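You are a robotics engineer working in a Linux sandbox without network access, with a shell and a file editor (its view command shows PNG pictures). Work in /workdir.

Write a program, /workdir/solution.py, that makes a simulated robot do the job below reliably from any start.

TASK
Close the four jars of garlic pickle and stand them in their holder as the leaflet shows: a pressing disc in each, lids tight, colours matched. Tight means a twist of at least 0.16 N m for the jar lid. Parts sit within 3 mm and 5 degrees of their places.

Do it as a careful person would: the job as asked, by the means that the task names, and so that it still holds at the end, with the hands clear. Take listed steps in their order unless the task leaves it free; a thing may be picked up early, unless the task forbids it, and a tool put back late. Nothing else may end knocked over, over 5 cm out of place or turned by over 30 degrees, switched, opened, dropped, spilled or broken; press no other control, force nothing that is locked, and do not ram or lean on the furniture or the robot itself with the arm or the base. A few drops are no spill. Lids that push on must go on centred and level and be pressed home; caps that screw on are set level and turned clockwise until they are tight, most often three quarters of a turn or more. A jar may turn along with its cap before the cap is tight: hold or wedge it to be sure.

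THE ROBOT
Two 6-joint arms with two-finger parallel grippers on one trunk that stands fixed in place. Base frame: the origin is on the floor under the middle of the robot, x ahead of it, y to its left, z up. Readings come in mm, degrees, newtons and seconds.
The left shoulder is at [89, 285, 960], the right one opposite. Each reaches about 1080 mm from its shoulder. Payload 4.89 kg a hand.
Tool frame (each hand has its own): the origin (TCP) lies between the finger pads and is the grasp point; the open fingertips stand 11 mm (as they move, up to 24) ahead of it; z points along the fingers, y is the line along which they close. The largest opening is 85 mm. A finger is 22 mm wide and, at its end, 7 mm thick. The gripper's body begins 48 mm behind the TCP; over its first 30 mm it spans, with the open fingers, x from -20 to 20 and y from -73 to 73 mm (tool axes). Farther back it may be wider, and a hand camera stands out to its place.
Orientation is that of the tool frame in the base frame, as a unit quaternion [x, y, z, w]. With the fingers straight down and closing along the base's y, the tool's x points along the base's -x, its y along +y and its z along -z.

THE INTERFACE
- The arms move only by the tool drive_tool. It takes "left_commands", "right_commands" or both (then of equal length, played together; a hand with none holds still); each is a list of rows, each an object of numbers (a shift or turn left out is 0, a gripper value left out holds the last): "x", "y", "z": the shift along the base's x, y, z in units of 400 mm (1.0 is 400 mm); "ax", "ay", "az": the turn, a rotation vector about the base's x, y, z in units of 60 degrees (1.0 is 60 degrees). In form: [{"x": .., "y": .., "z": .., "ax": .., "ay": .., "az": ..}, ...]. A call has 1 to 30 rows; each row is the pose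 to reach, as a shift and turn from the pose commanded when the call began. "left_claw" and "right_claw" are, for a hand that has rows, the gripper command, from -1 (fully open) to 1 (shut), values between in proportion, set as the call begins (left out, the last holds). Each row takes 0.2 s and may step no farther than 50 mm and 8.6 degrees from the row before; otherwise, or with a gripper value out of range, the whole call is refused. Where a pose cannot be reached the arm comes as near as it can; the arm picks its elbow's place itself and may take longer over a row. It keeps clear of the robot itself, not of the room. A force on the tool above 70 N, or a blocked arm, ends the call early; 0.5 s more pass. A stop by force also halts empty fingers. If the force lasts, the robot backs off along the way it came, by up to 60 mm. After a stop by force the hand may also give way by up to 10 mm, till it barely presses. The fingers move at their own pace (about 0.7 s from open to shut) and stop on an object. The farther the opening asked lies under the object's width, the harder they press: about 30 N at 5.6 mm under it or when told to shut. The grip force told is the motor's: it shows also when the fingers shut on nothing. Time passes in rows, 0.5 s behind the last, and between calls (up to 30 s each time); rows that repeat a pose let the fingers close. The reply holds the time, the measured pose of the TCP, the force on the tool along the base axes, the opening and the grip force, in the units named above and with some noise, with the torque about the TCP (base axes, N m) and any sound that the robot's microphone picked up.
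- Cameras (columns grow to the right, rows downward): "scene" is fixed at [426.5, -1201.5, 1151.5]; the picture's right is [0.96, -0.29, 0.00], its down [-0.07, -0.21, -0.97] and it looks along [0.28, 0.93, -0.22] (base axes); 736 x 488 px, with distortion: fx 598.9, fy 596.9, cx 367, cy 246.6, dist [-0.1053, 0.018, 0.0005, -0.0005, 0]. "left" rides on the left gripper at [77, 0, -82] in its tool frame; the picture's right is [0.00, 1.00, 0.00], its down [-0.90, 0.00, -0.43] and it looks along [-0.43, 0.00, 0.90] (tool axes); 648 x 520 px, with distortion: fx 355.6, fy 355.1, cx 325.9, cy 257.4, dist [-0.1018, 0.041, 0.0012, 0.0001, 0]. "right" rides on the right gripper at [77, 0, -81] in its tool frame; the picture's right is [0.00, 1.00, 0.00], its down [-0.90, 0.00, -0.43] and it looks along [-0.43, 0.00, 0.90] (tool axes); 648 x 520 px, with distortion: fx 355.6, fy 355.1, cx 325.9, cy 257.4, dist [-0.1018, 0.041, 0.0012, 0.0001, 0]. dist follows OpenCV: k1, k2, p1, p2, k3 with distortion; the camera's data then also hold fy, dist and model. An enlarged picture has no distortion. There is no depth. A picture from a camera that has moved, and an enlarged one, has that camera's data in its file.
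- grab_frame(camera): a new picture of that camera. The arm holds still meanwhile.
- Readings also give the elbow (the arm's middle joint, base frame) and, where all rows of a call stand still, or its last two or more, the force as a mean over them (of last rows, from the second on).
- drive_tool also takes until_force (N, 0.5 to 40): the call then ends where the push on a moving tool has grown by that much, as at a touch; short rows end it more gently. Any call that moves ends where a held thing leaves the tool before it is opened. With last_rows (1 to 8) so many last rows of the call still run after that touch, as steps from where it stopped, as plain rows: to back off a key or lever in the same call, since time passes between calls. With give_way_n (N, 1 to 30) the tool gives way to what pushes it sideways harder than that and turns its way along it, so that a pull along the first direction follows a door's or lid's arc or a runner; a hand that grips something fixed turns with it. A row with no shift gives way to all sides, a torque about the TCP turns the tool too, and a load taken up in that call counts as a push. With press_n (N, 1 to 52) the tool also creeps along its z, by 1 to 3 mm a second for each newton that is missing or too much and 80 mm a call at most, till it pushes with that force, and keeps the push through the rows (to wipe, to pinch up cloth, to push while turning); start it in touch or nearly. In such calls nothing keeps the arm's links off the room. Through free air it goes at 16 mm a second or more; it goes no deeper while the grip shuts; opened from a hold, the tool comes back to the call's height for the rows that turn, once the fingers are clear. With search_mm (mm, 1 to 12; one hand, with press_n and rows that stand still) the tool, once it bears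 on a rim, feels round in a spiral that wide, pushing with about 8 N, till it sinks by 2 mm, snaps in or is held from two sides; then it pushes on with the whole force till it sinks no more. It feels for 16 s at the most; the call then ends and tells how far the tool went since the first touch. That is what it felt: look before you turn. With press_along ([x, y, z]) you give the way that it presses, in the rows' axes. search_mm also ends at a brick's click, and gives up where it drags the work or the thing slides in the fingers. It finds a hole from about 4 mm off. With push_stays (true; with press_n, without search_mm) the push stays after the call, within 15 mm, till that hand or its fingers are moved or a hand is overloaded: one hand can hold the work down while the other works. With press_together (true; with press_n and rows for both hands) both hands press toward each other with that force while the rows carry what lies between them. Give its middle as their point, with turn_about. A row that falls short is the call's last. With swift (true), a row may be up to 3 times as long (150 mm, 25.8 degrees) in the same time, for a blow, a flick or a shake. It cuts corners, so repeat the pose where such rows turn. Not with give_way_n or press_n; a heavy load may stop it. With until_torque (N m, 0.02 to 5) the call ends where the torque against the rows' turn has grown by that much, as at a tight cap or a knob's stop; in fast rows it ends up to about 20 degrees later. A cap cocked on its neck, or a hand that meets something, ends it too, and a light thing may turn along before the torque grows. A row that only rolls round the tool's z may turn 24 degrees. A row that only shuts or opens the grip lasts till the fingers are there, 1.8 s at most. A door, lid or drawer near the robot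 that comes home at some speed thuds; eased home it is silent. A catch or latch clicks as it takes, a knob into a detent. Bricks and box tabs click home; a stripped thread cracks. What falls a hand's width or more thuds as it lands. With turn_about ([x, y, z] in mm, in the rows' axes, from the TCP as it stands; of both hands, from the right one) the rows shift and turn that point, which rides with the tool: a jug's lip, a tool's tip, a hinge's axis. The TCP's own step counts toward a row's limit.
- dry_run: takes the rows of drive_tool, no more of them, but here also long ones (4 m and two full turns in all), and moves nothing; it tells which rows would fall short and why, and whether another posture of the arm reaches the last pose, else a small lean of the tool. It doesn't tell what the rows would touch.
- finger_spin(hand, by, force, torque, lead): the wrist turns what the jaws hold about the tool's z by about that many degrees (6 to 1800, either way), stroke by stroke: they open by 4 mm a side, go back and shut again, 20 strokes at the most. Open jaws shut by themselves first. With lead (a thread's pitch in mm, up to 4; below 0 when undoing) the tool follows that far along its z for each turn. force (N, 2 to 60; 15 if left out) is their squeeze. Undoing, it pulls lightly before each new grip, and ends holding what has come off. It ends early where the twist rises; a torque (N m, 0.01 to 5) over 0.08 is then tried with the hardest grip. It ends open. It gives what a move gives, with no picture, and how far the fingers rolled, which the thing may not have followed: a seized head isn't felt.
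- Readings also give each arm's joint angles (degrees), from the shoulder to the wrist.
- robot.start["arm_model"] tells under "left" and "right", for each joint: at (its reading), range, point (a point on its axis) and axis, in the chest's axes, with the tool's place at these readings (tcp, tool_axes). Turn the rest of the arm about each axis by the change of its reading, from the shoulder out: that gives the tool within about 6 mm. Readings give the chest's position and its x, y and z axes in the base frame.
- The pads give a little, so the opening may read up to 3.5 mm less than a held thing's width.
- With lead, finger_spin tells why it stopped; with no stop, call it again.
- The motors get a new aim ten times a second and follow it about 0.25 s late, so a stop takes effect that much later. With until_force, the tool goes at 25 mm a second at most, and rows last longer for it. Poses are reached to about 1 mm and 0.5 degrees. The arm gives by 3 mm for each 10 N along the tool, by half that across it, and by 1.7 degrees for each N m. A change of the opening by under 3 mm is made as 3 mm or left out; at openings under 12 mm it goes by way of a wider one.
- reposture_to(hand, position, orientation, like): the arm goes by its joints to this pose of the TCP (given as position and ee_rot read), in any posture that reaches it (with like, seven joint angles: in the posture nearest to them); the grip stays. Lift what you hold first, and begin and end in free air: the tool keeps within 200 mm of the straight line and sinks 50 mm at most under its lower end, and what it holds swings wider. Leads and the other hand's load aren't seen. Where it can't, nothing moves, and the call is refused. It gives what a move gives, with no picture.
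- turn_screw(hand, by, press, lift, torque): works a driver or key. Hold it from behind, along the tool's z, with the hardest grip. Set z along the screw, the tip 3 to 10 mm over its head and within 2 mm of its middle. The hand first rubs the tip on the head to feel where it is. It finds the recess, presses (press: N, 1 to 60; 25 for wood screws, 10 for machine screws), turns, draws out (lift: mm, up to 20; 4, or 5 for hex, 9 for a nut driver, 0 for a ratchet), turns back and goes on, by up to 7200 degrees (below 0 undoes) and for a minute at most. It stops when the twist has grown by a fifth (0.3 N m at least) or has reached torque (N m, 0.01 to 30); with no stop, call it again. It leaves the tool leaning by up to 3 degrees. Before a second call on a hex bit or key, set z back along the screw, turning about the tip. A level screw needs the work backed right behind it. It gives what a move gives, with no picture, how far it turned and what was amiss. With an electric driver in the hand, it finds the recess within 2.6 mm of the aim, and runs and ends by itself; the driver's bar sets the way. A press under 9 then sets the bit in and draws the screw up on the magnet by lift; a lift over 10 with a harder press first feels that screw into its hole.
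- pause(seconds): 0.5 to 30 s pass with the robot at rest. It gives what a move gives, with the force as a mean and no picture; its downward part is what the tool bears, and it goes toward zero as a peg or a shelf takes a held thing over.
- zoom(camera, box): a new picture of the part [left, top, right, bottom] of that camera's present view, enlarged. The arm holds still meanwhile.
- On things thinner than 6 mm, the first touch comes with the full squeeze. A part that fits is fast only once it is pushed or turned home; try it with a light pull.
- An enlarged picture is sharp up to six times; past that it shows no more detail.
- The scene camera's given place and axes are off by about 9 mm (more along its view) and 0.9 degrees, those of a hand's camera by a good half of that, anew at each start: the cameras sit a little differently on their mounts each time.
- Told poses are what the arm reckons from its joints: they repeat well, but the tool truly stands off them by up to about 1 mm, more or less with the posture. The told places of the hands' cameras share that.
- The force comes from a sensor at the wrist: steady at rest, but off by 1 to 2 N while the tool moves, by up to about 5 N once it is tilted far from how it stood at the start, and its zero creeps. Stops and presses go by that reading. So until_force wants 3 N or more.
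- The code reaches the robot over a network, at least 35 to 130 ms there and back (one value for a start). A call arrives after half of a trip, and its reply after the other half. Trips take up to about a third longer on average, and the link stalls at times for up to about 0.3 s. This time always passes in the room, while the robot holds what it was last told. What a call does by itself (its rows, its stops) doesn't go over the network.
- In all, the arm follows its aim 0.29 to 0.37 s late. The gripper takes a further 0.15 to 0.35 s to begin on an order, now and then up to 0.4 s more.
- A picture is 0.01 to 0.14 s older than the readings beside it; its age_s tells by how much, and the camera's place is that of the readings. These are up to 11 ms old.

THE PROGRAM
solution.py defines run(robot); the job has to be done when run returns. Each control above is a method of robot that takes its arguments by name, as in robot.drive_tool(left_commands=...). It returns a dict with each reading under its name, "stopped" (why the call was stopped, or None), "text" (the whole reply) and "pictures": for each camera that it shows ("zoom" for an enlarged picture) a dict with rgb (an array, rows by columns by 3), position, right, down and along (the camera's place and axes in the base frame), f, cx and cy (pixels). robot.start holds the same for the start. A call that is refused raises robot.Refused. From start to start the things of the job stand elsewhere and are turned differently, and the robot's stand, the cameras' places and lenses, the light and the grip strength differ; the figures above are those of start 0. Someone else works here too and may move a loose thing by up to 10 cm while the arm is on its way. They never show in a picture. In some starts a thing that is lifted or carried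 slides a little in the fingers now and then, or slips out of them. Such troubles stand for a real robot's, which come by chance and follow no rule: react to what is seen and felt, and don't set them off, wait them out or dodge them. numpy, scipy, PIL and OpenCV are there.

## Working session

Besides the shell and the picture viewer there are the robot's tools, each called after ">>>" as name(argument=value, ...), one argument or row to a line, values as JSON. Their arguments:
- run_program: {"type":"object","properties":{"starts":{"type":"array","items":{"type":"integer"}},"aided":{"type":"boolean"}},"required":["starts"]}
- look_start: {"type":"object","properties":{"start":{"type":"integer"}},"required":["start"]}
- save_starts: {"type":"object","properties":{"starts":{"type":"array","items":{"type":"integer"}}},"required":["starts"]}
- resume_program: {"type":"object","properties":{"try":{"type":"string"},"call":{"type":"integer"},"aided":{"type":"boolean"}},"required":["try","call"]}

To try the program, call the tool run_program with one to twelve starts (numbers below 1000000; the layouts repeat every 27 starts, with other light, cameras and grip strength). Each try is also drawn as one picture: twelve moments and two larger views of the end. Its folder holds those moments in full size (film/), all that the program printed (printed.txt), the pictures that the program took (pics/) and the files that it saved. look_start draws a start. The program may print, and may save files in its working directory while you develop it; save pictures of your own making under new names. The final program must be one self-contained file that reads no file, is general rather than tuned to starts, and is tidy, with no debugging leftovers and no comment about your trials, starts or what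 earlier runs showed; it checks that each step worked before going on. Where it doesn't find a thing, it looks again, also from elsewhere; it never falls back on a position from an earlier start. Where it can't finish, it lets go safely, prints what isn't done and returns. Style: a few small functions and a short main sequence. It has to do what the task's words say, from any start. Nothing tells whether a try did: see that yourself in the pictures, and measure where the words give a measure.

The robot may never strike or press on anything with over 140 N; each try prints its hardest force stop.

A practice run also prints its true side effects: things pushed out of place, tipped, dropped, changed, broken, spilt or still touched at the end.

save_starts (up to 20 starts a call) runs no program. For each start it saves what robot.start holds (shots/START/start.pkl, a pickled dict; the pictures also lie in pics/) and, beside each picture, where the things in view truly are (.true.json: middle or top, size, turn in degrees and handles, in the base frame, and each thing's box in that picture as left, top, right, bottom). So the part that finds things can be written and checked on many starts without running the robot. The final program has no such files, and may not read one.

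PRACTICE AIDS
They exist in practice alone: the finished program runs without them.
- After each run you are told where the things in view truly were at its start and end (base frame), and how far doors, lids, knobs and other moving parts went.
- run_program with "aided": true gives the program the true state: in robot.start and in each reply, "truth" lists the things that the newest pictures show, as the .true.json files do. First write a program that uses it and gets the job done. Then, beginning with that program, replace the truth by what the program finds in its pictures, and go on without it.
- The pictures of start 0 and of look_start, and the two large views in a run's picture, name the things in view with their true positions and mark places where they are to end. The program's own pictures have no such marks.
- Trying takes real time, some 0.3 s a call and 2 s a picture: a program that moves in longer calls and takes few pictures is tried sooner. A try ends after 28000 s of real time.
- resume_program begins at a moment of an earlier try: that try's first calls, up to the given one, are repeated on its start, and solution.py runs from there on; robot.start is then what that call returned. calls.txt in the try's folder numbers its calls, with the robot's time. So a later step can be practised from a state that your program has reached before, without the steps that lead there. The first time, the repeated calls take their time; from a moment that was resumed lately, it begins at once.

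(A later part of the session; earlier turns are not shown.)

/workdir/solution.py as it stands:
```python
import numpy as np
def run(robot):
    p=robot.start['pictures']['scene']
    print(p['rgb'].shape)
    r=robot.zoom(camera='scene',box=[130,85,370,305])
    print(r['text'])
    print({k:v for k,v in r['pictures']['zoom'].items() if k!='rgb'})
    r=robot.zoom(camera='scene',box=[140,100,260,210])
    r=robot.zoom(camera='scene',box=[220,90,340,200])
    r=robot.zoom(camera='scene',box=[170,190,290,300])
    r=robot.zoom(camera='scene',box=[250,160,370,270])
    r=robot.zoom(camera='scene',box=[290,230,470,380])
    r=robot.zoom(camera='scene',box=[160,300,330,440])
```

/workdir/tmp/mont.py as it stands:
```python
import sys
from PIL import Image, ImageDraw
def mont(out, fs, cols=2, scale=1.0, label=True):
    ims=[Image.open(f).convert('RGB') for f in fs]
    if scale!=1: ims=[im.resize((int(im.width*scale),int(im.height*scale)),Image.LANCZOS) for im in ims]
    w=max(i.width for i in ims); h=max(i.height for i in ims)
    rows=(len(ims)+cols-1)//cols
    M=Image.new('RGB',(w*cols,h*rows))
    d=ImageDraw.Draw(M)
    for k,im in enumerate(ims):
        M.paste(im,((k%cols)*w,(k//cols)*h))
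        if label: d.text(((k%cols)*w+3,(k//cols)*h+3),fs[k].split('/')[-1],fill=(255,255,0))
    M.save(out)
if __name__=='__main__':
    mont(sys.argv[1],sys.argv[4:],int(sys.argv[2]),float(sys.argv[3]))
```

View /workdir/tmp/m.png

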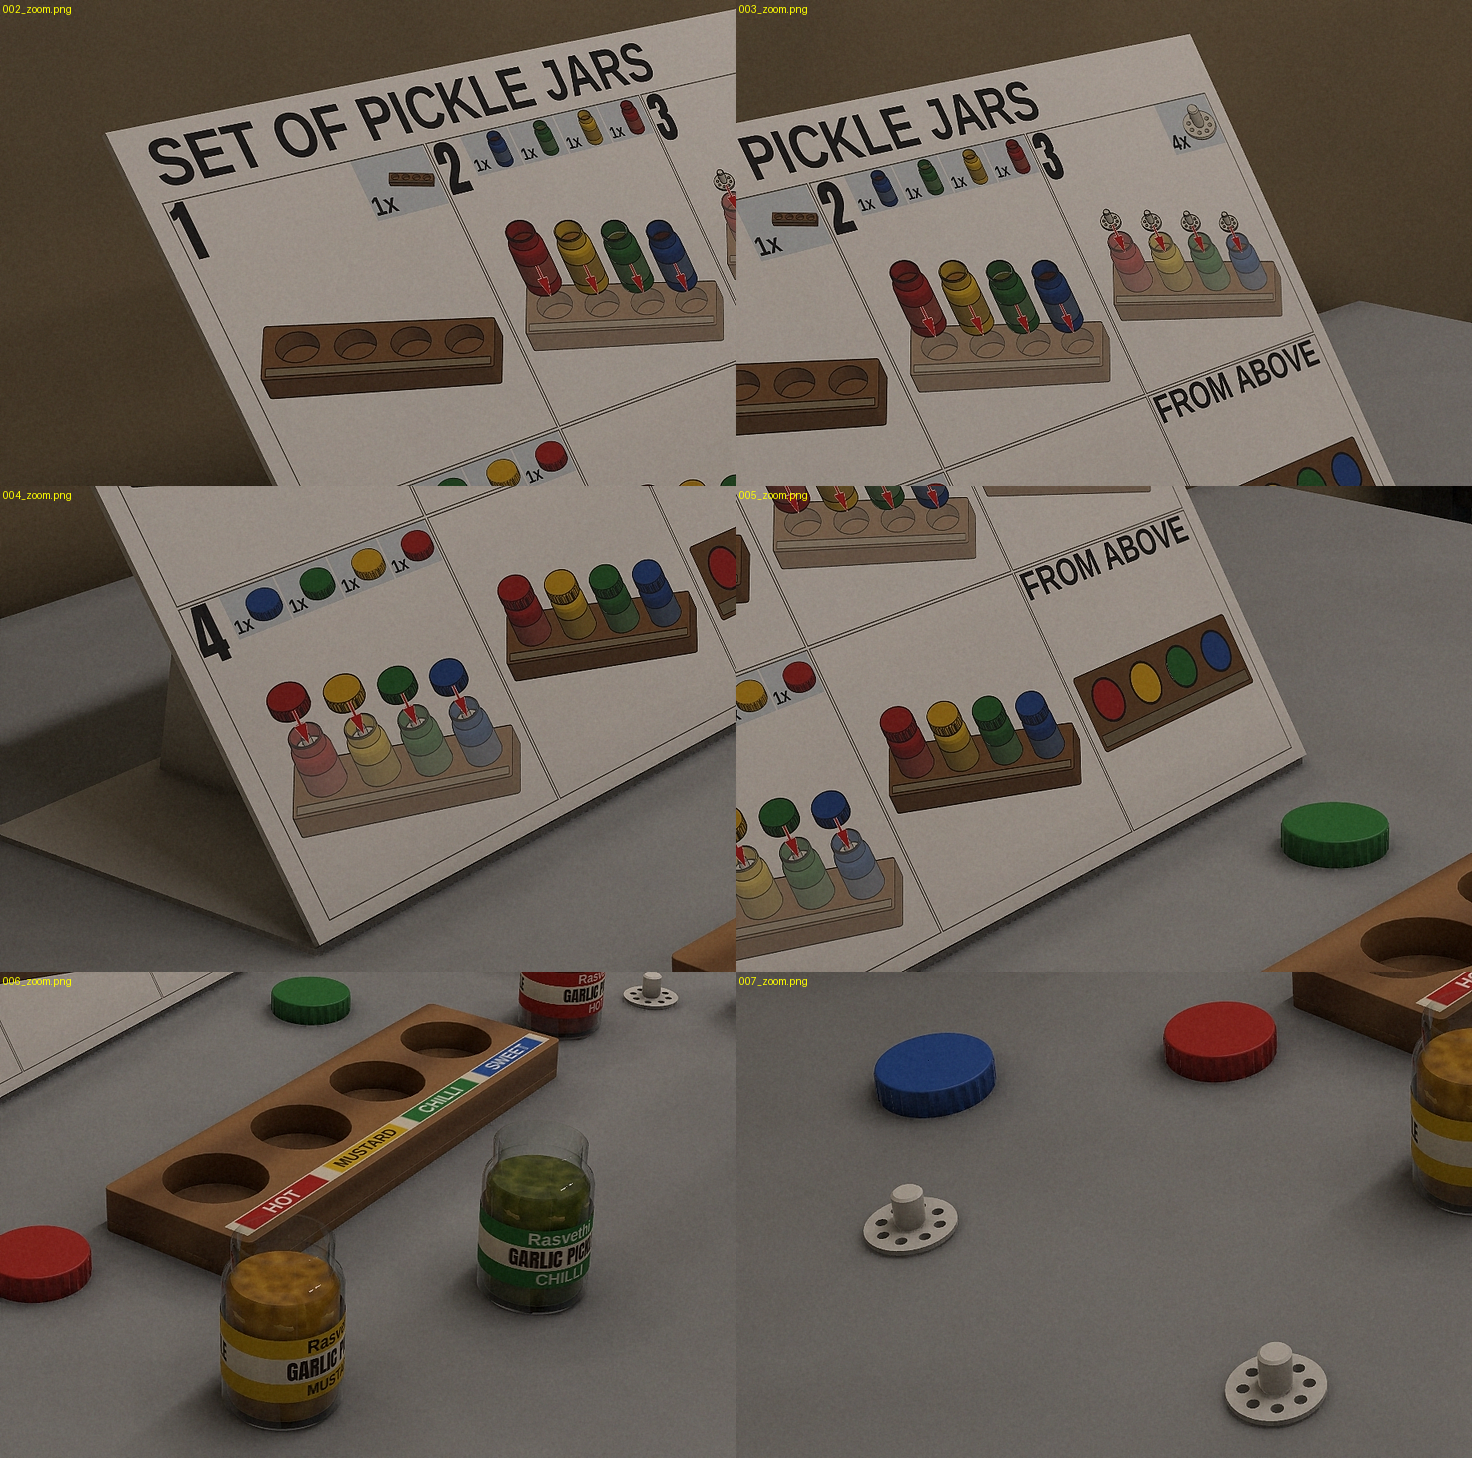

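```bash
cd /workdir; cat > tmp/kin.py <<'E'
import numpy as np, pickle, json
from scipy.spatial.transform import Rotation as Rot
from scipy.optimize import least_squares
def load(i):
    s=pickle.load(open(f'/workdir/shots/{i}/start.pkl','rb'))
    T={}
    for c in ['scene','left','right']:
        for t in json.load(open(f'/workdir/shots/{i}/pics/000_{c}.true.json'))['things']:
            T[(t['name'],tuple(t['centre']))]=t
    return s,list(T.values())
class Arm:
    def __init__(s,st,hand):
        m=st['arm_model'][hand]; idx=[0,1,3,4,5,6]
        s.at=np.array(m['at'])[idx]; s.rng=np.array(m['range'])[idx]
        s.pt=np.array(m['point'])[idx]+st['chest position']; s.ax=np.array(m['axis'])[idx]
        s.ax/=np.linalg.norm(s.ax,axis=1)[:,None]
        s.tcp=np.array(m['tcp'])+st['chest position']; s.R=np.array(m['tool_axes']).T
    def fk(s,q):
        R=np.eye(3); t=np.zeros(3); P=[];A=[]
        for a,p,d in zip(s.ax,s.pt,np.radians(q-s.at)):
            P.append(R@p+t); A.append(R@a)
            r=Rot.from_rotvec(a*d).as_matrix()
            t=t+R@(p-r@p); R=R@r
        return R@s.tcp+t, R@s.R, np.array(P), np.array(A)
    def ik(s,p,R,q0=None):
        q=(s.at if q0 is None else q0).copy()
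        for it in range(80):
            P,Q,pts,ax=s.fk(q)
            e=np.r_[p-P,200*Rot.from_matrix(R@Q.T).as_rotvec()]
            if np.abs(e).max()<.05: return q
            J=np.vstack([np.cross(ax,P-pts).T,200*ax.T])
            d=np.degrees(np.linalg.solve(J.T@J+25*np.eye(6),J.T@e))
            q+=d*min(1,15/np.abs(d).max()); q[2]=max(q[2],2)
        return None
def ori(az,tilt,far):
    # fingers lean toward azimuth az by tilt; camera on far/upper side if far
    R=np.diag([1.,-1,-1]) if far else np.diag([-1.,1,-1])
    return (Rot.from_euler('z',az,degrees=True)*Rot.from_euler('y',-tilt,degrees=True)).as_matrix()@R
E
python3 - <<'E'
import sys; sys.path.insert(0,'/workdir/tmp')
from kin import *
np.set_printoptions(precision=1,suppress=True,linewidth=200)
for i in range(8):
    s,T=load(i)
    for h in ['left','right']:
        R=Rot.from_quat(s[h+'_ee_rot']).as_matrix(); c=s['pictures'][h]
        print(i,h,R.T@(c['position']-s[h+'_position']), (R.T@c['along'])*100,(R.T@c['right'])*100,c['f'],c['fy'],c['cx'],c['cy'],c['dist']*100)
s,T=load(0)
for h,p in [('left',(920,22,830)),('right',(920,22,830)),('right',(1067,-130,755))]:
  A=Arm(s,h)
  print(h,p)
  for far in (0,1):
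    for tilt in (0,10,20,30,40,50):
        out=[]
        for az in range(-90,91,15):
            q0=A.at.copy(); 
            q=A.ik(np.array(p,float),ori(az,tilt,0))
            if q is not None and far: q[5]=(q[5]+360)%360-180
            out.append('   -    ' if q is None else f'{q[2]:3.0f}/{q[5]:4.0f}')
        print(far,tilt,' '.join(out))
E
```

```text
0 left [ 77.2  -0.3 -81.8] [-43.    0.1  90.3] [  0.1 100.   -0.1] 355.6 355.1 325.9 257.4 [-10.2   4.1   0.1   0.    0. ]
0 right [ 77.6  -0.6 -81.7] [-43.1   0.2  90.3] [  0.2 100.   -0.1] 355.6 355.1 325.9 257.4 [-10.2   4.1   0.1   0.    0. ]
1 left [ 76.9   0.5 -81.5] [-43.1  -0.1  90.2] [  0.  100.    0.2] 355.6 355.1 325.9 257.4 [-10.2   4.1   0.1   0.    0. ]
1 right [ 76.6   0.5 -81.8] [-43.2  -0.2  90.2] [  0.1 100.    0.2] 355.6 355.1 325.9 257.4 [-10.2   4.1   0.1   0.    0. ]
2 left [ 76.2  -0.3 -81.1] [-43.   -0.1  90.3] [ -0.1 100.    0.1] 355.6 355.1 325.9 257.4 [-10.2   4.1   0.1   0.    0. ]
2 right [ 76.9  -0.6 -81.6] [-43.   -0.1  90.3] [ -0.  100.    0.1] 355.6 355.1 325.9 257.4 [-10.2   4.1   0.1   0.    0. ]
3 left [ 77.2   0.5 -81.1] [-43.    0.2  90.3] [  0.1 100.   -0.2] 355.6 355.1 325.9 257.4 [-10.2   4.1   0.1   0.    0. ]
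3 right [ 76.9   0.9 -81.5] [-42.9   0.2  90.3] [ -0.  100.   -0.2] 355.6 355.1 325.9 257.4 [-10.2   4.1   0.1   0.    0. ]
4 left [ 76.9   0.5 -81.5] [-43.1  -0.   90.2] [ -0.1 100.    0. ] 355.6 355.1 325.9 257.4 [-10.2   4.1   0.1   0.    0. ]
4 right [ 74.8   0.4 -78.4] [-43.1  -0.   90.2] [ -0. 100.   0.] 355.6 355.1 325.9 257.4 [-10.2   4.1   0.1   0.    0. ]
5 left [ 76.1  -0.1 -80.3] [-43.1  -0.   90.2] [ -0. 100.  -0.] 355.6 355.1 325.9 257.4 [-10.2   4.1   0.1   0.    0. ]
5 right [ 76.8  -0.9 -81.8] [-43.1   0.1  90.2] [  0. 100.  -0.] 355.6 355.1 325.9 257.4 [-10.2   4.1   0.1   0.    0. ]
6 left [ 76.8  -0.3 -81.4] [-43.1  -0.1  90.2] [ -0.1 100.    0.1] 355.6 355.1 325.9 257.4 [-10.2   4.1   0.1   0.    0. ]
6 right [ 77.6  -0.8 -81.8] [-43.1   0.   90.2] [ -0.  100.   -0.1] 355.6 355.1 325.9 257.4 [-10.2   4.1   0.1   0.    0. ]
7 left [ 76.7  -0.2 -81.3] [-43.    0.1  90.3] [  0.  100.   -0.1] 355.6 355.1 325.9 257.4 [-10.2   4.1   0.1   0.    0. ]
7 right [ 76.2  -0.3 -81.7] [-43.    0.   90.3] [ -0. 100.  -0.] 355.6 355.1 325.9 257.4 [-10.2   4.1   0.1   0.    0. ]
left (920, 22, 830)
0 0    -        -        -        -        -        -        -        -        -        -        -        -        -    
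0 10    -        -      15/ -45  20/ -29  22/ -14  21/   2  18/  17  12/  33    -        -        -        -        -    
0 20  13/ -78  28/ -61  36/ -45  40/ -29  42/ -14  41/   2  39/  17  33/  33  24/  49    -        -        -        -    
0 30  25/ -79  39/ -62  47/ -45  52/ -29  54/ -13  53/   2  50/  17  44/  32  34/  49  18/  66    -        -        -    
0 40  32/ -81  46/ -61  55/ -43  59/ -27  61/ -12  60/   2  57/  16  50/  30  40/  47  23/  65    -        -        -    
0 50  36/ -82  51/ -59  59/ -40  64/ -24  65/ -11  64/   1  60/  14  53/  27  43/  44  26/  64    -        -        -    
1 0    -        -        -        -        -        -        -        -        -        -        -        -        -    
1 10    -        -      15/ 135  20/ 151  22/ 166  21/-178  18/-163  12/-147    -        -        -        -        -    
1 20  13/ 102  28/ 119  36/ 135  40/ 151  42/ 166  41/-178  39/-163  33/-147  24/-131    -        -        -        -    
1 30  25/ 101  39/ 118  47/ 135  52/ 151  54/ 167  53/-178  50/-163  44/-148  34/-131  18/-114    -        -        -    
1 40  32/  99  46/ 119  55/ 137  59/ 153  61/ 168  60/-178  57/-164  50/-150  40/-133  23/-115    -        -        -    
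1 50  36/  98  51/ 121  59/ 140  64/ 156  65/ 169  64/-179  60/-166  53/-153  43/-136  26/-116    -        -        -    
right (920, 22, 830)
0 0    -        -        -        -        -        -        -        -        -        -        -        -        -    
0 10    -        -        -        -        -        -        -        -        -        -        -        -        -    
0 20    -        -        -        -        -      20/  36  28/  20  32/   4  33/ -11  32/ -27  27/ -42  16/ -59    -    
0 30    -        -        -        -      21/  51  34/  35  42/  19  46/   4  47/ -11  46/ -26  41/ -42  32/ -59  13/ -76
0 40    -        -        -        -      29/  50  42/  33  50/  18  54/   4  56/ -10  54/ -24  49/ -40  41/ -58  24/ -77
0 50    -        -        -        -      32/  47  45/  30  54/  16  59/   3  60/  -9  59/ -22  54/ -37  46/ -55  30/ -78
1 0    -        -        -        -        -        -        -        -        -        -        -        -        -    
1 10    -        -        -        -        -        -        -        -        -        -        -        -        -    
1 20    -        -        -        -        -      20/-144  28/-160  32/-176  33/ 169  32/ 153  27/ 138  16/ 121    -    
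1 30    -        -        -        -      21/-129  34/-145  42/-161  46/-176  47/ 169  46/ 154  41/ 138  32/ 121  13/ 104
1 40    -        -        -        -      29/-130  42/-147  50/-162  54/-176  56/ 170  54/ 156  49/ 140  41/ 122  24/ 103
1 50    -        -        -        -      32/-133  45/-150  54/-164  59/-177  60/ 171  59/ 158  54/ 143  46/ 125  30/ 102
right (1067, -130, 755)
0 0    -        -        -        -        -        -        -        -        -        -        -        -        -    
0 10    -        -        -        -        -        -        -        -        -        -        -        -        -    
0 20    -        -        -        -        -        -        -        -        -        -        -        -        -    
0 30    -        -        -        -        -        -        -        -        -        -        -        -        -    
0 40    -        -        -        -        -        -       4/   8  15/  -6  13/ -20    -        -        -        -    
0 50    -        -        -        -        -        -      19/   7  25/  -5  23/ -17  12/ -31    -        -        -    
1 0    -        -        -        -        -        -        -        -        -        -        -        -        -    
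1 10    -        -        -        -        -        -        -        -        -        -        -        -        -    
1 20    -        -        -        -        -        -        -        -        -        -        -        -        -    
1 30    -        -        -        -        -        -        -        -        -        -        -        -        -    
1 40    -        -        -        -        -        -       4/-172  15/ 174  13/ 160    -        -        -        -    
1 50    -        -        -        -        -        -      19/-173  25/ 175  23/ 163  12/ 149    -        -        -    
```

```bash
cd /workdir; cat > tmp/base.py <<'E'
import pickle
import numpy as np
from scipy.spatial.transform import Rotation as Rot
np.set_printoptions(precision=2,suppress=True,linewidth=200)
def ori(az,tilt,far=False):
    R=np.diag([1.,-1,-1]) if far else np.diag([-1.,1,-1])
    return (Rot.from_euler('z',az,degrees=True)*Rot.from_euler('y',-tilt,degrees=True)).as_matrix()@R
LOG=[]
class Hand:
    def __init__(s,robot,name):
        s.robot=robot; s.name=name; s.take(robot.start)
    def take(s,r):
        n=s.name
        if n+'_position' in r:
            s.p=np.array(r[n+'_position'],float); s.R=Rot.from_quat(r[n+'_ee_rot']).as_matrix()
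            s.w=r[n+'_gripper_width']; s.f=np.array(r[n+'_ft_force']); s.m=np.array(r[n+'_moment']); s.q=np.array(r[n+'_joint angles']); s.g=r[n+'_grip_force']
        s.r=r
        return r
    def rows(s,rows,claw=None,**kw):
        a={s.name+'_commands':[dict(x=d[0]/400,y=d[1]/400,z=d[2]/400,ax=v[0]/60,ay=v[1]/60,az=v[2]/60) for d,v in rows]}
        if claw is not None: a[s.name+'_claw']=claw
        return s.take(s.robot.drive_tool(**a,**kw))
    def move(s,p,R=None,claw=None,step=45,astep=8,hold=1,**kw):
        R=s.R if R is None else R
        p=np.array(p,float)
        while True:
            d=p-s.p; v=Rot.from_matrix(R@s.R.T).as_rotvec(degrees=True)
            n=int(max(1,np.ceil(np.linalg.norm(d)/step),np.ceil(np.linalg.norm(v)/astep)))
            m=min(n,30-hold)
            rows=[(d*k/n,v*k/n) for k in range(1,m+1)]
            r=s.rows(rows+rows[-1:]*hold,claw,**kw)
            if m==n or r['stopped']: return r
    def grip(s,w):
        return s.rows([(np.zeros(3),np.zeros(3))],claw=float(np.clip(1-2*w/85,-1,1)))
    def show(s,t=''):
        print(t,s.name,'t',s.r.get('clock'),'p',s.p,'w',s.w,'g',s.g,'f',s.f,'m',s.m,'q',s.q,'stop',s.r['stopped'])
    def pic(s,tag='',box=None):
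        r=s.robot.grab_frame(camera=s.name) if box is None else s.robot.zoom(camera=s.name,box=[int(b) for b in box])
        c=r['pictures'][s.name if box is None else 'zoom']
        LOG.append(dict(tag=tag,hand=s.name,p=s.p.copy(),R=s.R.copy(),w=s.w,q=s.q,cam=c,truth=r.get('truth')))
        return r
def save(): pickle.dump(LOG,open('log.pkl','wb'))
E
cat > tmp/e1.py <<'E'
def run(robot):
    L=Hand(robot,'left'); Rr=Hand(robot,'right')
    print(robot.start['truth'])
    r=L.move([760,280,1000],ori(0,25,False)); print(r['text']); print(r.keys()); L.show()
    r=L.pic('a'); print(r['text']); print(r.keys())
    L.move([800,280,1000],ori(0,0)); L.show(); L.pic('b')
    L.move([850,280,900],ori(0,0)); L.show(); L.pic('c')
    L.move([850,280,900],ori(90,0)); L.show(); L.pic('d')
    robot.zoom(camera='scene',box=[250,0,550,260])
    L.move([850,280,900],ori(0,0)); L.show()
    robot.zoom(camera='scene',box=[250,0,550,260])
    L.move([850,280,900],ori(-90,0)); L.show(); L.pic('e')
    L.move([850,280,900],ori(0,0)); L.show()
    L.move([850,280,900],ori(90,0)); L.show()
    L.move([850,280,950],ori(-20,0,True)); L.show(); L.pic('f')
    L.move([830,200,950],ori(-30,25,True)); L.show(); L.pic('g')
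    L.move([750,195,860],ori(-30,25,True)); L.show(); L.pic('h'); L.pic('hz',[200,130,450,330])
    L.move([870,160,860],ori(-30,25,True)); L.show(); L.pic('i'); L.pic('iz',[200,130,450,330])
    robot.grab_frame(camera='scene')
    for w in (60,50,30,11,0):
        L.grip(w); L.show(w); L.pic(f'w{w}')
    save()
E
cat tmp/base.py tmp/e1.py > solution.py
```

```text
(no output)
```

>>> run_program(
  starts=[1],
  aided=true,
)

```text
start 1: the program ran to its end; ended at 38 s after 36 calls; force stops 0; side effects: none; picture: runs/004_start1/film.png
truly, at the start (base frame, mm): wooden jar holder middle [907.0, 49.0, 752.0], turned -102.0 degrees; pickle jar middle [750.0, -73.0, 779.0], turned -113.0 degrees; pressing disc middle [792.0, -355.0, 749.0], turned -107.0 degrees; pickle jar middle [775.0, 326.0, 779.0], turned -64.0 degrees; pressing disc middle [788.0, 415.0, 749.0], turned -70.0 degrees; pickle jar middle [767.0, 191.0, 779.0], turned -98.0 degrees; pressing disc middle [957.0, -341.0, 749.0], turned -91.0 degrees; pickle jar middle [795.0, -200.0, 779.0], turned -81.0 degrees; pressing disc middle [880.0, 457.0, 749.0], turned -110.0 degrees; jar lid middle [867.0, 281.0, 747.0], turned -92.0 degrees; jar lid middle [928.0, -262.0, 747.0], turned -90.0 degrees; jar lid middle [889.0, -188.0, 747.0], turned -113.0 degrees; jar lid middle [951.0, 285.0, 747.0], turned -84.0 degrees
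truly, at the end (base frame, mm): wooden jar holder middle [907.0, 49.0, 752.0], turned -102.0 degrees; pickle jar middle [750.0, -73.0, 779.0], turned -113.0 degrees; pressing disc middle [792.0, -355.0, 749.0], turned -107.0 degrees; pickle jar middle [775.0, 326.0, 779.0], turned -64.0 degrees; pickle jar middle [767.0, 191.0, 779.0], turned -98.0 degrees; pressing disc middle [957.0, -341.0, 749.0], turned -91.0 degrees; pickle jar middle [795.0, -200.0, 779.0], turned -81.0 degrees; pressing disc middle [880.0, 457.0, 749.0], turned -110.0 degrees; jar lid middle [867.0, 281.0, 747.0], turned -92.0 degrees; jar lid middle [928.0, -262.0, 747.0], turned -90.0 degrees; jar lid middle [889.0, -188.0, 747.0], turned -113.0 degrees; jar lid middle [951.0, 285.0, 747.0], turned -84.0 degrees; leaflet middle [1139.0, 134.0, 873.0], turned -79.0 degrees
5 1000.1] w 85.2 g 0.0 f [ 0.   0.5 -0.5] m [-0.11 -0.01 -0.06] q [  0.7  21.9   0.   95.  142.   90.4   0.6] stop None
taken
dict_keys(['stopped', 'text', 'taken', 'truth', 'pictures'])
 left t 3.5 p [ 800.6  279.9 1000. ] w 85.2 g 0.1 f [-0.6  0.3 -0.6] m [-0.05 -0.07  0.  ] q [ 0.3 36.6  0.  62.1 98.7 89.6  0.4] stop None
 left t 5.1 p [849.3 280.6 899.7] w 85.2 g 0.1 f [ 0.2 -0.1  0.4] m [ 0.02  0.02 -0.01] q [  0.4  47.4   0.   58.2 105.6  90.2   0.5] stop None
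 left t 8.5 p [850.1 279.5 900.3] w 85.2 g 0.2 f [ 0.3 -0.4  0. ] m [0.07 0.04 0.  ] q [  0.5  47.6   0.   57.8 105.3  90.1  90.1] stop None
 left t 12.1 p [850.1 280.  900.5] w 85.2 g 0.0 f [-1.1 -0.3 -0.7] m [ 0.04 -0.15 -0.02] q [  0.4  47.6   0.   57.7 105.1  89.9   0.7] stop None
 left t 15.5 p [850. 280. 900.] w 85.2 g 0.0 f [-0.5 -0.1  0.5] m [ 0.02 -0.07  0.01] q [  0.3  47.7   0.   57.6 105.   89.7 -89.7] stop None
 left t 18.9 p [850.2 280.8 899.6] w 85.2 g 0.2 f [-0.4  0.  -0.3] m [ 0.   -0.04  0.  ] q [  0.4  47.7   0.   57.6 105.1  90.1   0.5] stop None
 left t 22.2 p [850.1 280.  899.7] w 85.2 g 0.1 f [-0.4 -0.4  0.2] m [ 0.06 -0.06  0.  ] q [  0.4  47.6   0.   57.9 105.4  89.8  90.1] stop None
 left t 24.9 p [850.2 279.7 949.7] w 85.2 g 0.1 f [-0.8 -0.4  0.6] m [ 0.06 -0.12 -0.01] q [  0.5  46.1   0.   53.1  98.7  90.  160.7] stop None
 left t 26.7 p [829.7 199.8 951. ] w 85.2 g 0.0 f [ 1.3 -0.1 -0.5] m [-0.04  0.18 -0.06] q [  2.9  35.3   0.   81.4 139.5  78.8 155.2] stop None
 left t 28.4 p [749.7 195.2 859.5] w 85.2 g 0.0 f [ 0.4  0.1 -0.1] m [-0.03  0.07 -0.03] q [  3.7  33.9   0.  100.1 156.6  79.1 156. ] stop None
 left t 30.1 p [870.3 159.9 859.7] w 85.2 g 0.1 f [ 0.1 -0.2 -0.5] m [ 0.    0.   -0.01] q [  6.   47.7   0.   74.  144.5  80.5 157.9] stop None
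60 left t 31.7 p [870.1 159.7 860.1] w 60.5 g 0.1 f [ 0.3 -0.6 -0.6] m [ 0.03  0.02 -0.01] q [  6.   47.6   0.   74.1 144.7  80.5 158. ] stop None
50 left t 33.1 p [870.2 159.7 860.1] w 50.4 g 0.0 f [ 0.3 -0.6 -0.5] m [ 0.05  0.02 -0.01] q [  6.   47.6   0.   74.1 144.7  80.5 158. ] stop None
30 left t 34.7 p [870.1 159.7 860.1] w 30.4 g 0.1 f [ 0.6 -0.5 -0.6] m [ 0.02  0.05 -0.03] q [  6.   47.6   0.   74.1 144.7  80.5 158. ] stop None
11 left t 36.2 p [870.1 159.7 860.1] w 11.2 g 0.0 f [ 0.6 -0.5 -0.3] m [ 0.04  0.07 -0.03] q [  6.   47.6   0.   74.1 144.7  80.5 158. ] stop None
0 left t 37.6 p [870.1 159.7 860.1] w 0.0 g 23.0 f [ 0.2 -0.7 -0.6] m [0.05 0.01 0.  ] q [  6.   47.6   0.   74.1 144.7  80.5 158. ] stop None
```

```bash
cd /workdir; ls runs/004_start1 runs/004_start1/pics | tr '\n' ' '; head -c 6000 runs/004_start1/printed.txt | tail -c 3500; P=runs/004_start1/pics; python3 tmp/mont.py tmp/m.png 3 1 $(ls $P/*.png | sed -n 4,12p); python3 tmp/mont.py tmp/m2.png 3 1 $(ls $P/*.png | sed -n 13,24p)
```

```text
runs/004_start1: calls.txt film film.png log.pkl pics printed.txt solution.py  runs/004_start1/pics: 000_left.json 000_left.png 000_right.json 000_right.png 000_scene.json 000_scene.png 002_left.json 002_left.png 004_left.json 004_left.png 007_left.json 007_left.png 009_left.json 009_left.png 010_zoom.json 010_zoom.png 013_zoom.json 013_zoom.png 015_left.json 015_left.png 021_left.json 021_left.png 023_left.json 023_left.png 025_left.json 025_left.png 026_zoom.json 026_zoom.png 029_left.json 029_left.png 030_zoom.json 030_zoom.png 031_scene.json 031_scene.png 033_left.json 033_left.png 035_left.json 035_left.png 037_left.json 037_left.png 040_left.json 040_left.png 042_left.json 042_left.png left_joint angles: [0.7, 21.9, 0.0, 95.0, 142.0, 90.4, 0.6]
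left_elbow: [218.1, 411.1, 1354.1]
right_position: [530.0, -183.6, 1084.6]
right_ee_rot: [0.0, 1.0, 0.0, 0.0]
right_ft_force: [0.0, 0.2, 0.0]
right_moment: [-0.02, 0.0, 0.0]
right_gripper_width: 85.2
right_grip_force: 0.0
right_joint angles: [11.9, 2.8, 0.0, 95.7, 98.5, 90.0, 12.0]
right_elbow: [79.0, -409.1, 1384.0]
left joints allow a turn about the tool's z of: [170.0, -170.0]
chest position: [-0.1, 0.1, 960.0]
chest axes: [[1.0, 0.0, 0.0], [0.0, 1.0, 0.0], [0.0, 0.0, 1.0]]
dict_keys(['stopped', 'text', 'clock', 'left_position', 'left_ee_rot', 'left_ft_force', 'left_moment', 'left_gripper_width', 'left_grip_force', 'left_joint angles', 'left_elbow', 'right_position', 'right_ee_rot', 'right_ft_force', 'right_moment', 'right_gripper_width', 'right_grip_force', 'right_joint angles', 'right_elbow', "left joints allow a turn about the tool's z of", 'chest position', 'chest axes', 'truth', 'pictures'])
 left t 1.7 p [ 759.7  279.5 1000.1] w 85.2 g 0.0 f [ 0.   0.5 -0.5] m [-0.11 -0.01 -0.06] q [  0.7  21.9   0.   95.  142.   90.4   0.6] stop None
taken
dict_keys(['stopped', 'text', 'taken', 'truth', 'pictures'])
 left t 3.5 p [ 800.6  279.9 1000. ] w 85.2 g 0.1 f [-0.6  0.3 -0.6] m [-0.05 -0.07  0.  ] q [ 0.3 36.6  0.  62.1 98.7 89.6  0.4] stop None
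 left t 5.1 p [849.3 280.6 899.7] w 85.2 g 0.1 f [ 0.2 -0.1  0.4] m [ 0.02  0.02 -0.01] q [  0.4  47.4   0.   58.2 105.6  90.2   0.5] stop None
 left t 8.5 p [850.1 279.5 900.3] w 85.2 g 0.2 f [ 0.3 -0.4  0. ] m [0.07 0.04 0.  ] q [  0.5  47.6   0.   57.8 105.3  90.1  90.1] stop None
 left t 12.1 p [850.1 280.  900.5] w 85.2 g 0.0 f [-1.1 -0.3 -0.7] m [ 0.04 -0.15 -0.02] q [  0.4  47.6   0.   57.7 105.1  89.9   0.7] stop None
 left t 15.5 p [850. 280. 900.] w 85.2 g 0.0 f [-0.5 -0.1  0.5] m [ 0.02 -0.07  0.01] q [  0.3  47.7   0.   57.6 105.   89.7 -89.7] stop None
 left t 18.9 p [850.2 280.8 899.6] w 85.2 g 0.2 f [-0.4  0.  -0.3] m [ 0.   -0.04  0.  ] q [  0.4  47.7   0.   57.6 105.1  90.1   0.5] stop None
 left t 22.2 p [850.1 280.  899.7] w 85.2 g 0.1 f [-0.4 -0.4  0.2] m [ 0.06 -0.06  0.  ] q [  0.4  47.6   0.   57.9 105.4  89.8  90.1] stop None
 left t 24.9 p [850.2 279.7 949.7] w 85.2 g 0.1 f [-0.8 -0.4  0.6] m [ 0.06 -0.12 -0.01] q [  0.5  46.1   0.   53.1  98.7  90.  160.7] stop None
 left t 26.7 p [829.7 199.8 951. ] w 85.2 g 0.0 f [ 1.3 -0.1 -0.5] m [-0.04  0.18 -0.06] q [  2.9  35.3   0.   81.4 139.5  78.8 155.2] stop None
 left t 28.4 p [749.7 195.2 859.5] w 85.2 g 0.0 f [ 0.4  0.1 -0.1] m [-0.03  0.07 -0.03] q [  3.7  33.9   0.  100.1 156.6  79.1 156. ] stop None
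 left t 30.1 p [870.3 159.9 859.7] w 85.2 g 0.1 f [ 0.1 -0.2 -0.5] m [ 0.    0.   -0.01] q [  6.   47.7   0.   74.  144.5  80.5 157.9] stop None
60 left t 31.7 p [870.1 159.7 860.1] w 60.5 g 0.1 f [ 0.3 -0.6 -0.6] m [ 0.03  0.02 -0.01] q [  6.   47.6   0.   74.1 144.7  80.5 158. ] stop None
50 left t 33.1 p [870.2 159.7 860.1] w 50.4 g 0.0 f [ 0.3 -0.6 -0.5] m [ 0.05  0.02 -0.01] q [  6.   47.6   0.   74.1 144.7  80.5 158. ] stop None
30 left t 34.7 p [870.1 159.7 860.1] w 30.4 g 0.1 f [ 0.6 -0.5 -0.6] m [ 0.02  0.05 -0.03] q [  6.   47.6   0.   74.1 144.7  80.5 158. ] stop None
11 left t 36.2 p [870.1 159.7 860.1] w 11.2 g 0.0 f [ 0.6 -0.5 -0.3] m [ 0.04  0.07 -0.03] q [  6.   47.6   0.   74.1 144.7  80.5 158. ] stop None
0 left t 37.6 p [870.1 159.7 860.1] w 0.0 g 23.0 f [ 0.2 -0.7 -0.6] m [0.05 0.01 0.  ] q [  6.   47.6   0.   74.1 144.7  80.5 158. ] stop None
```

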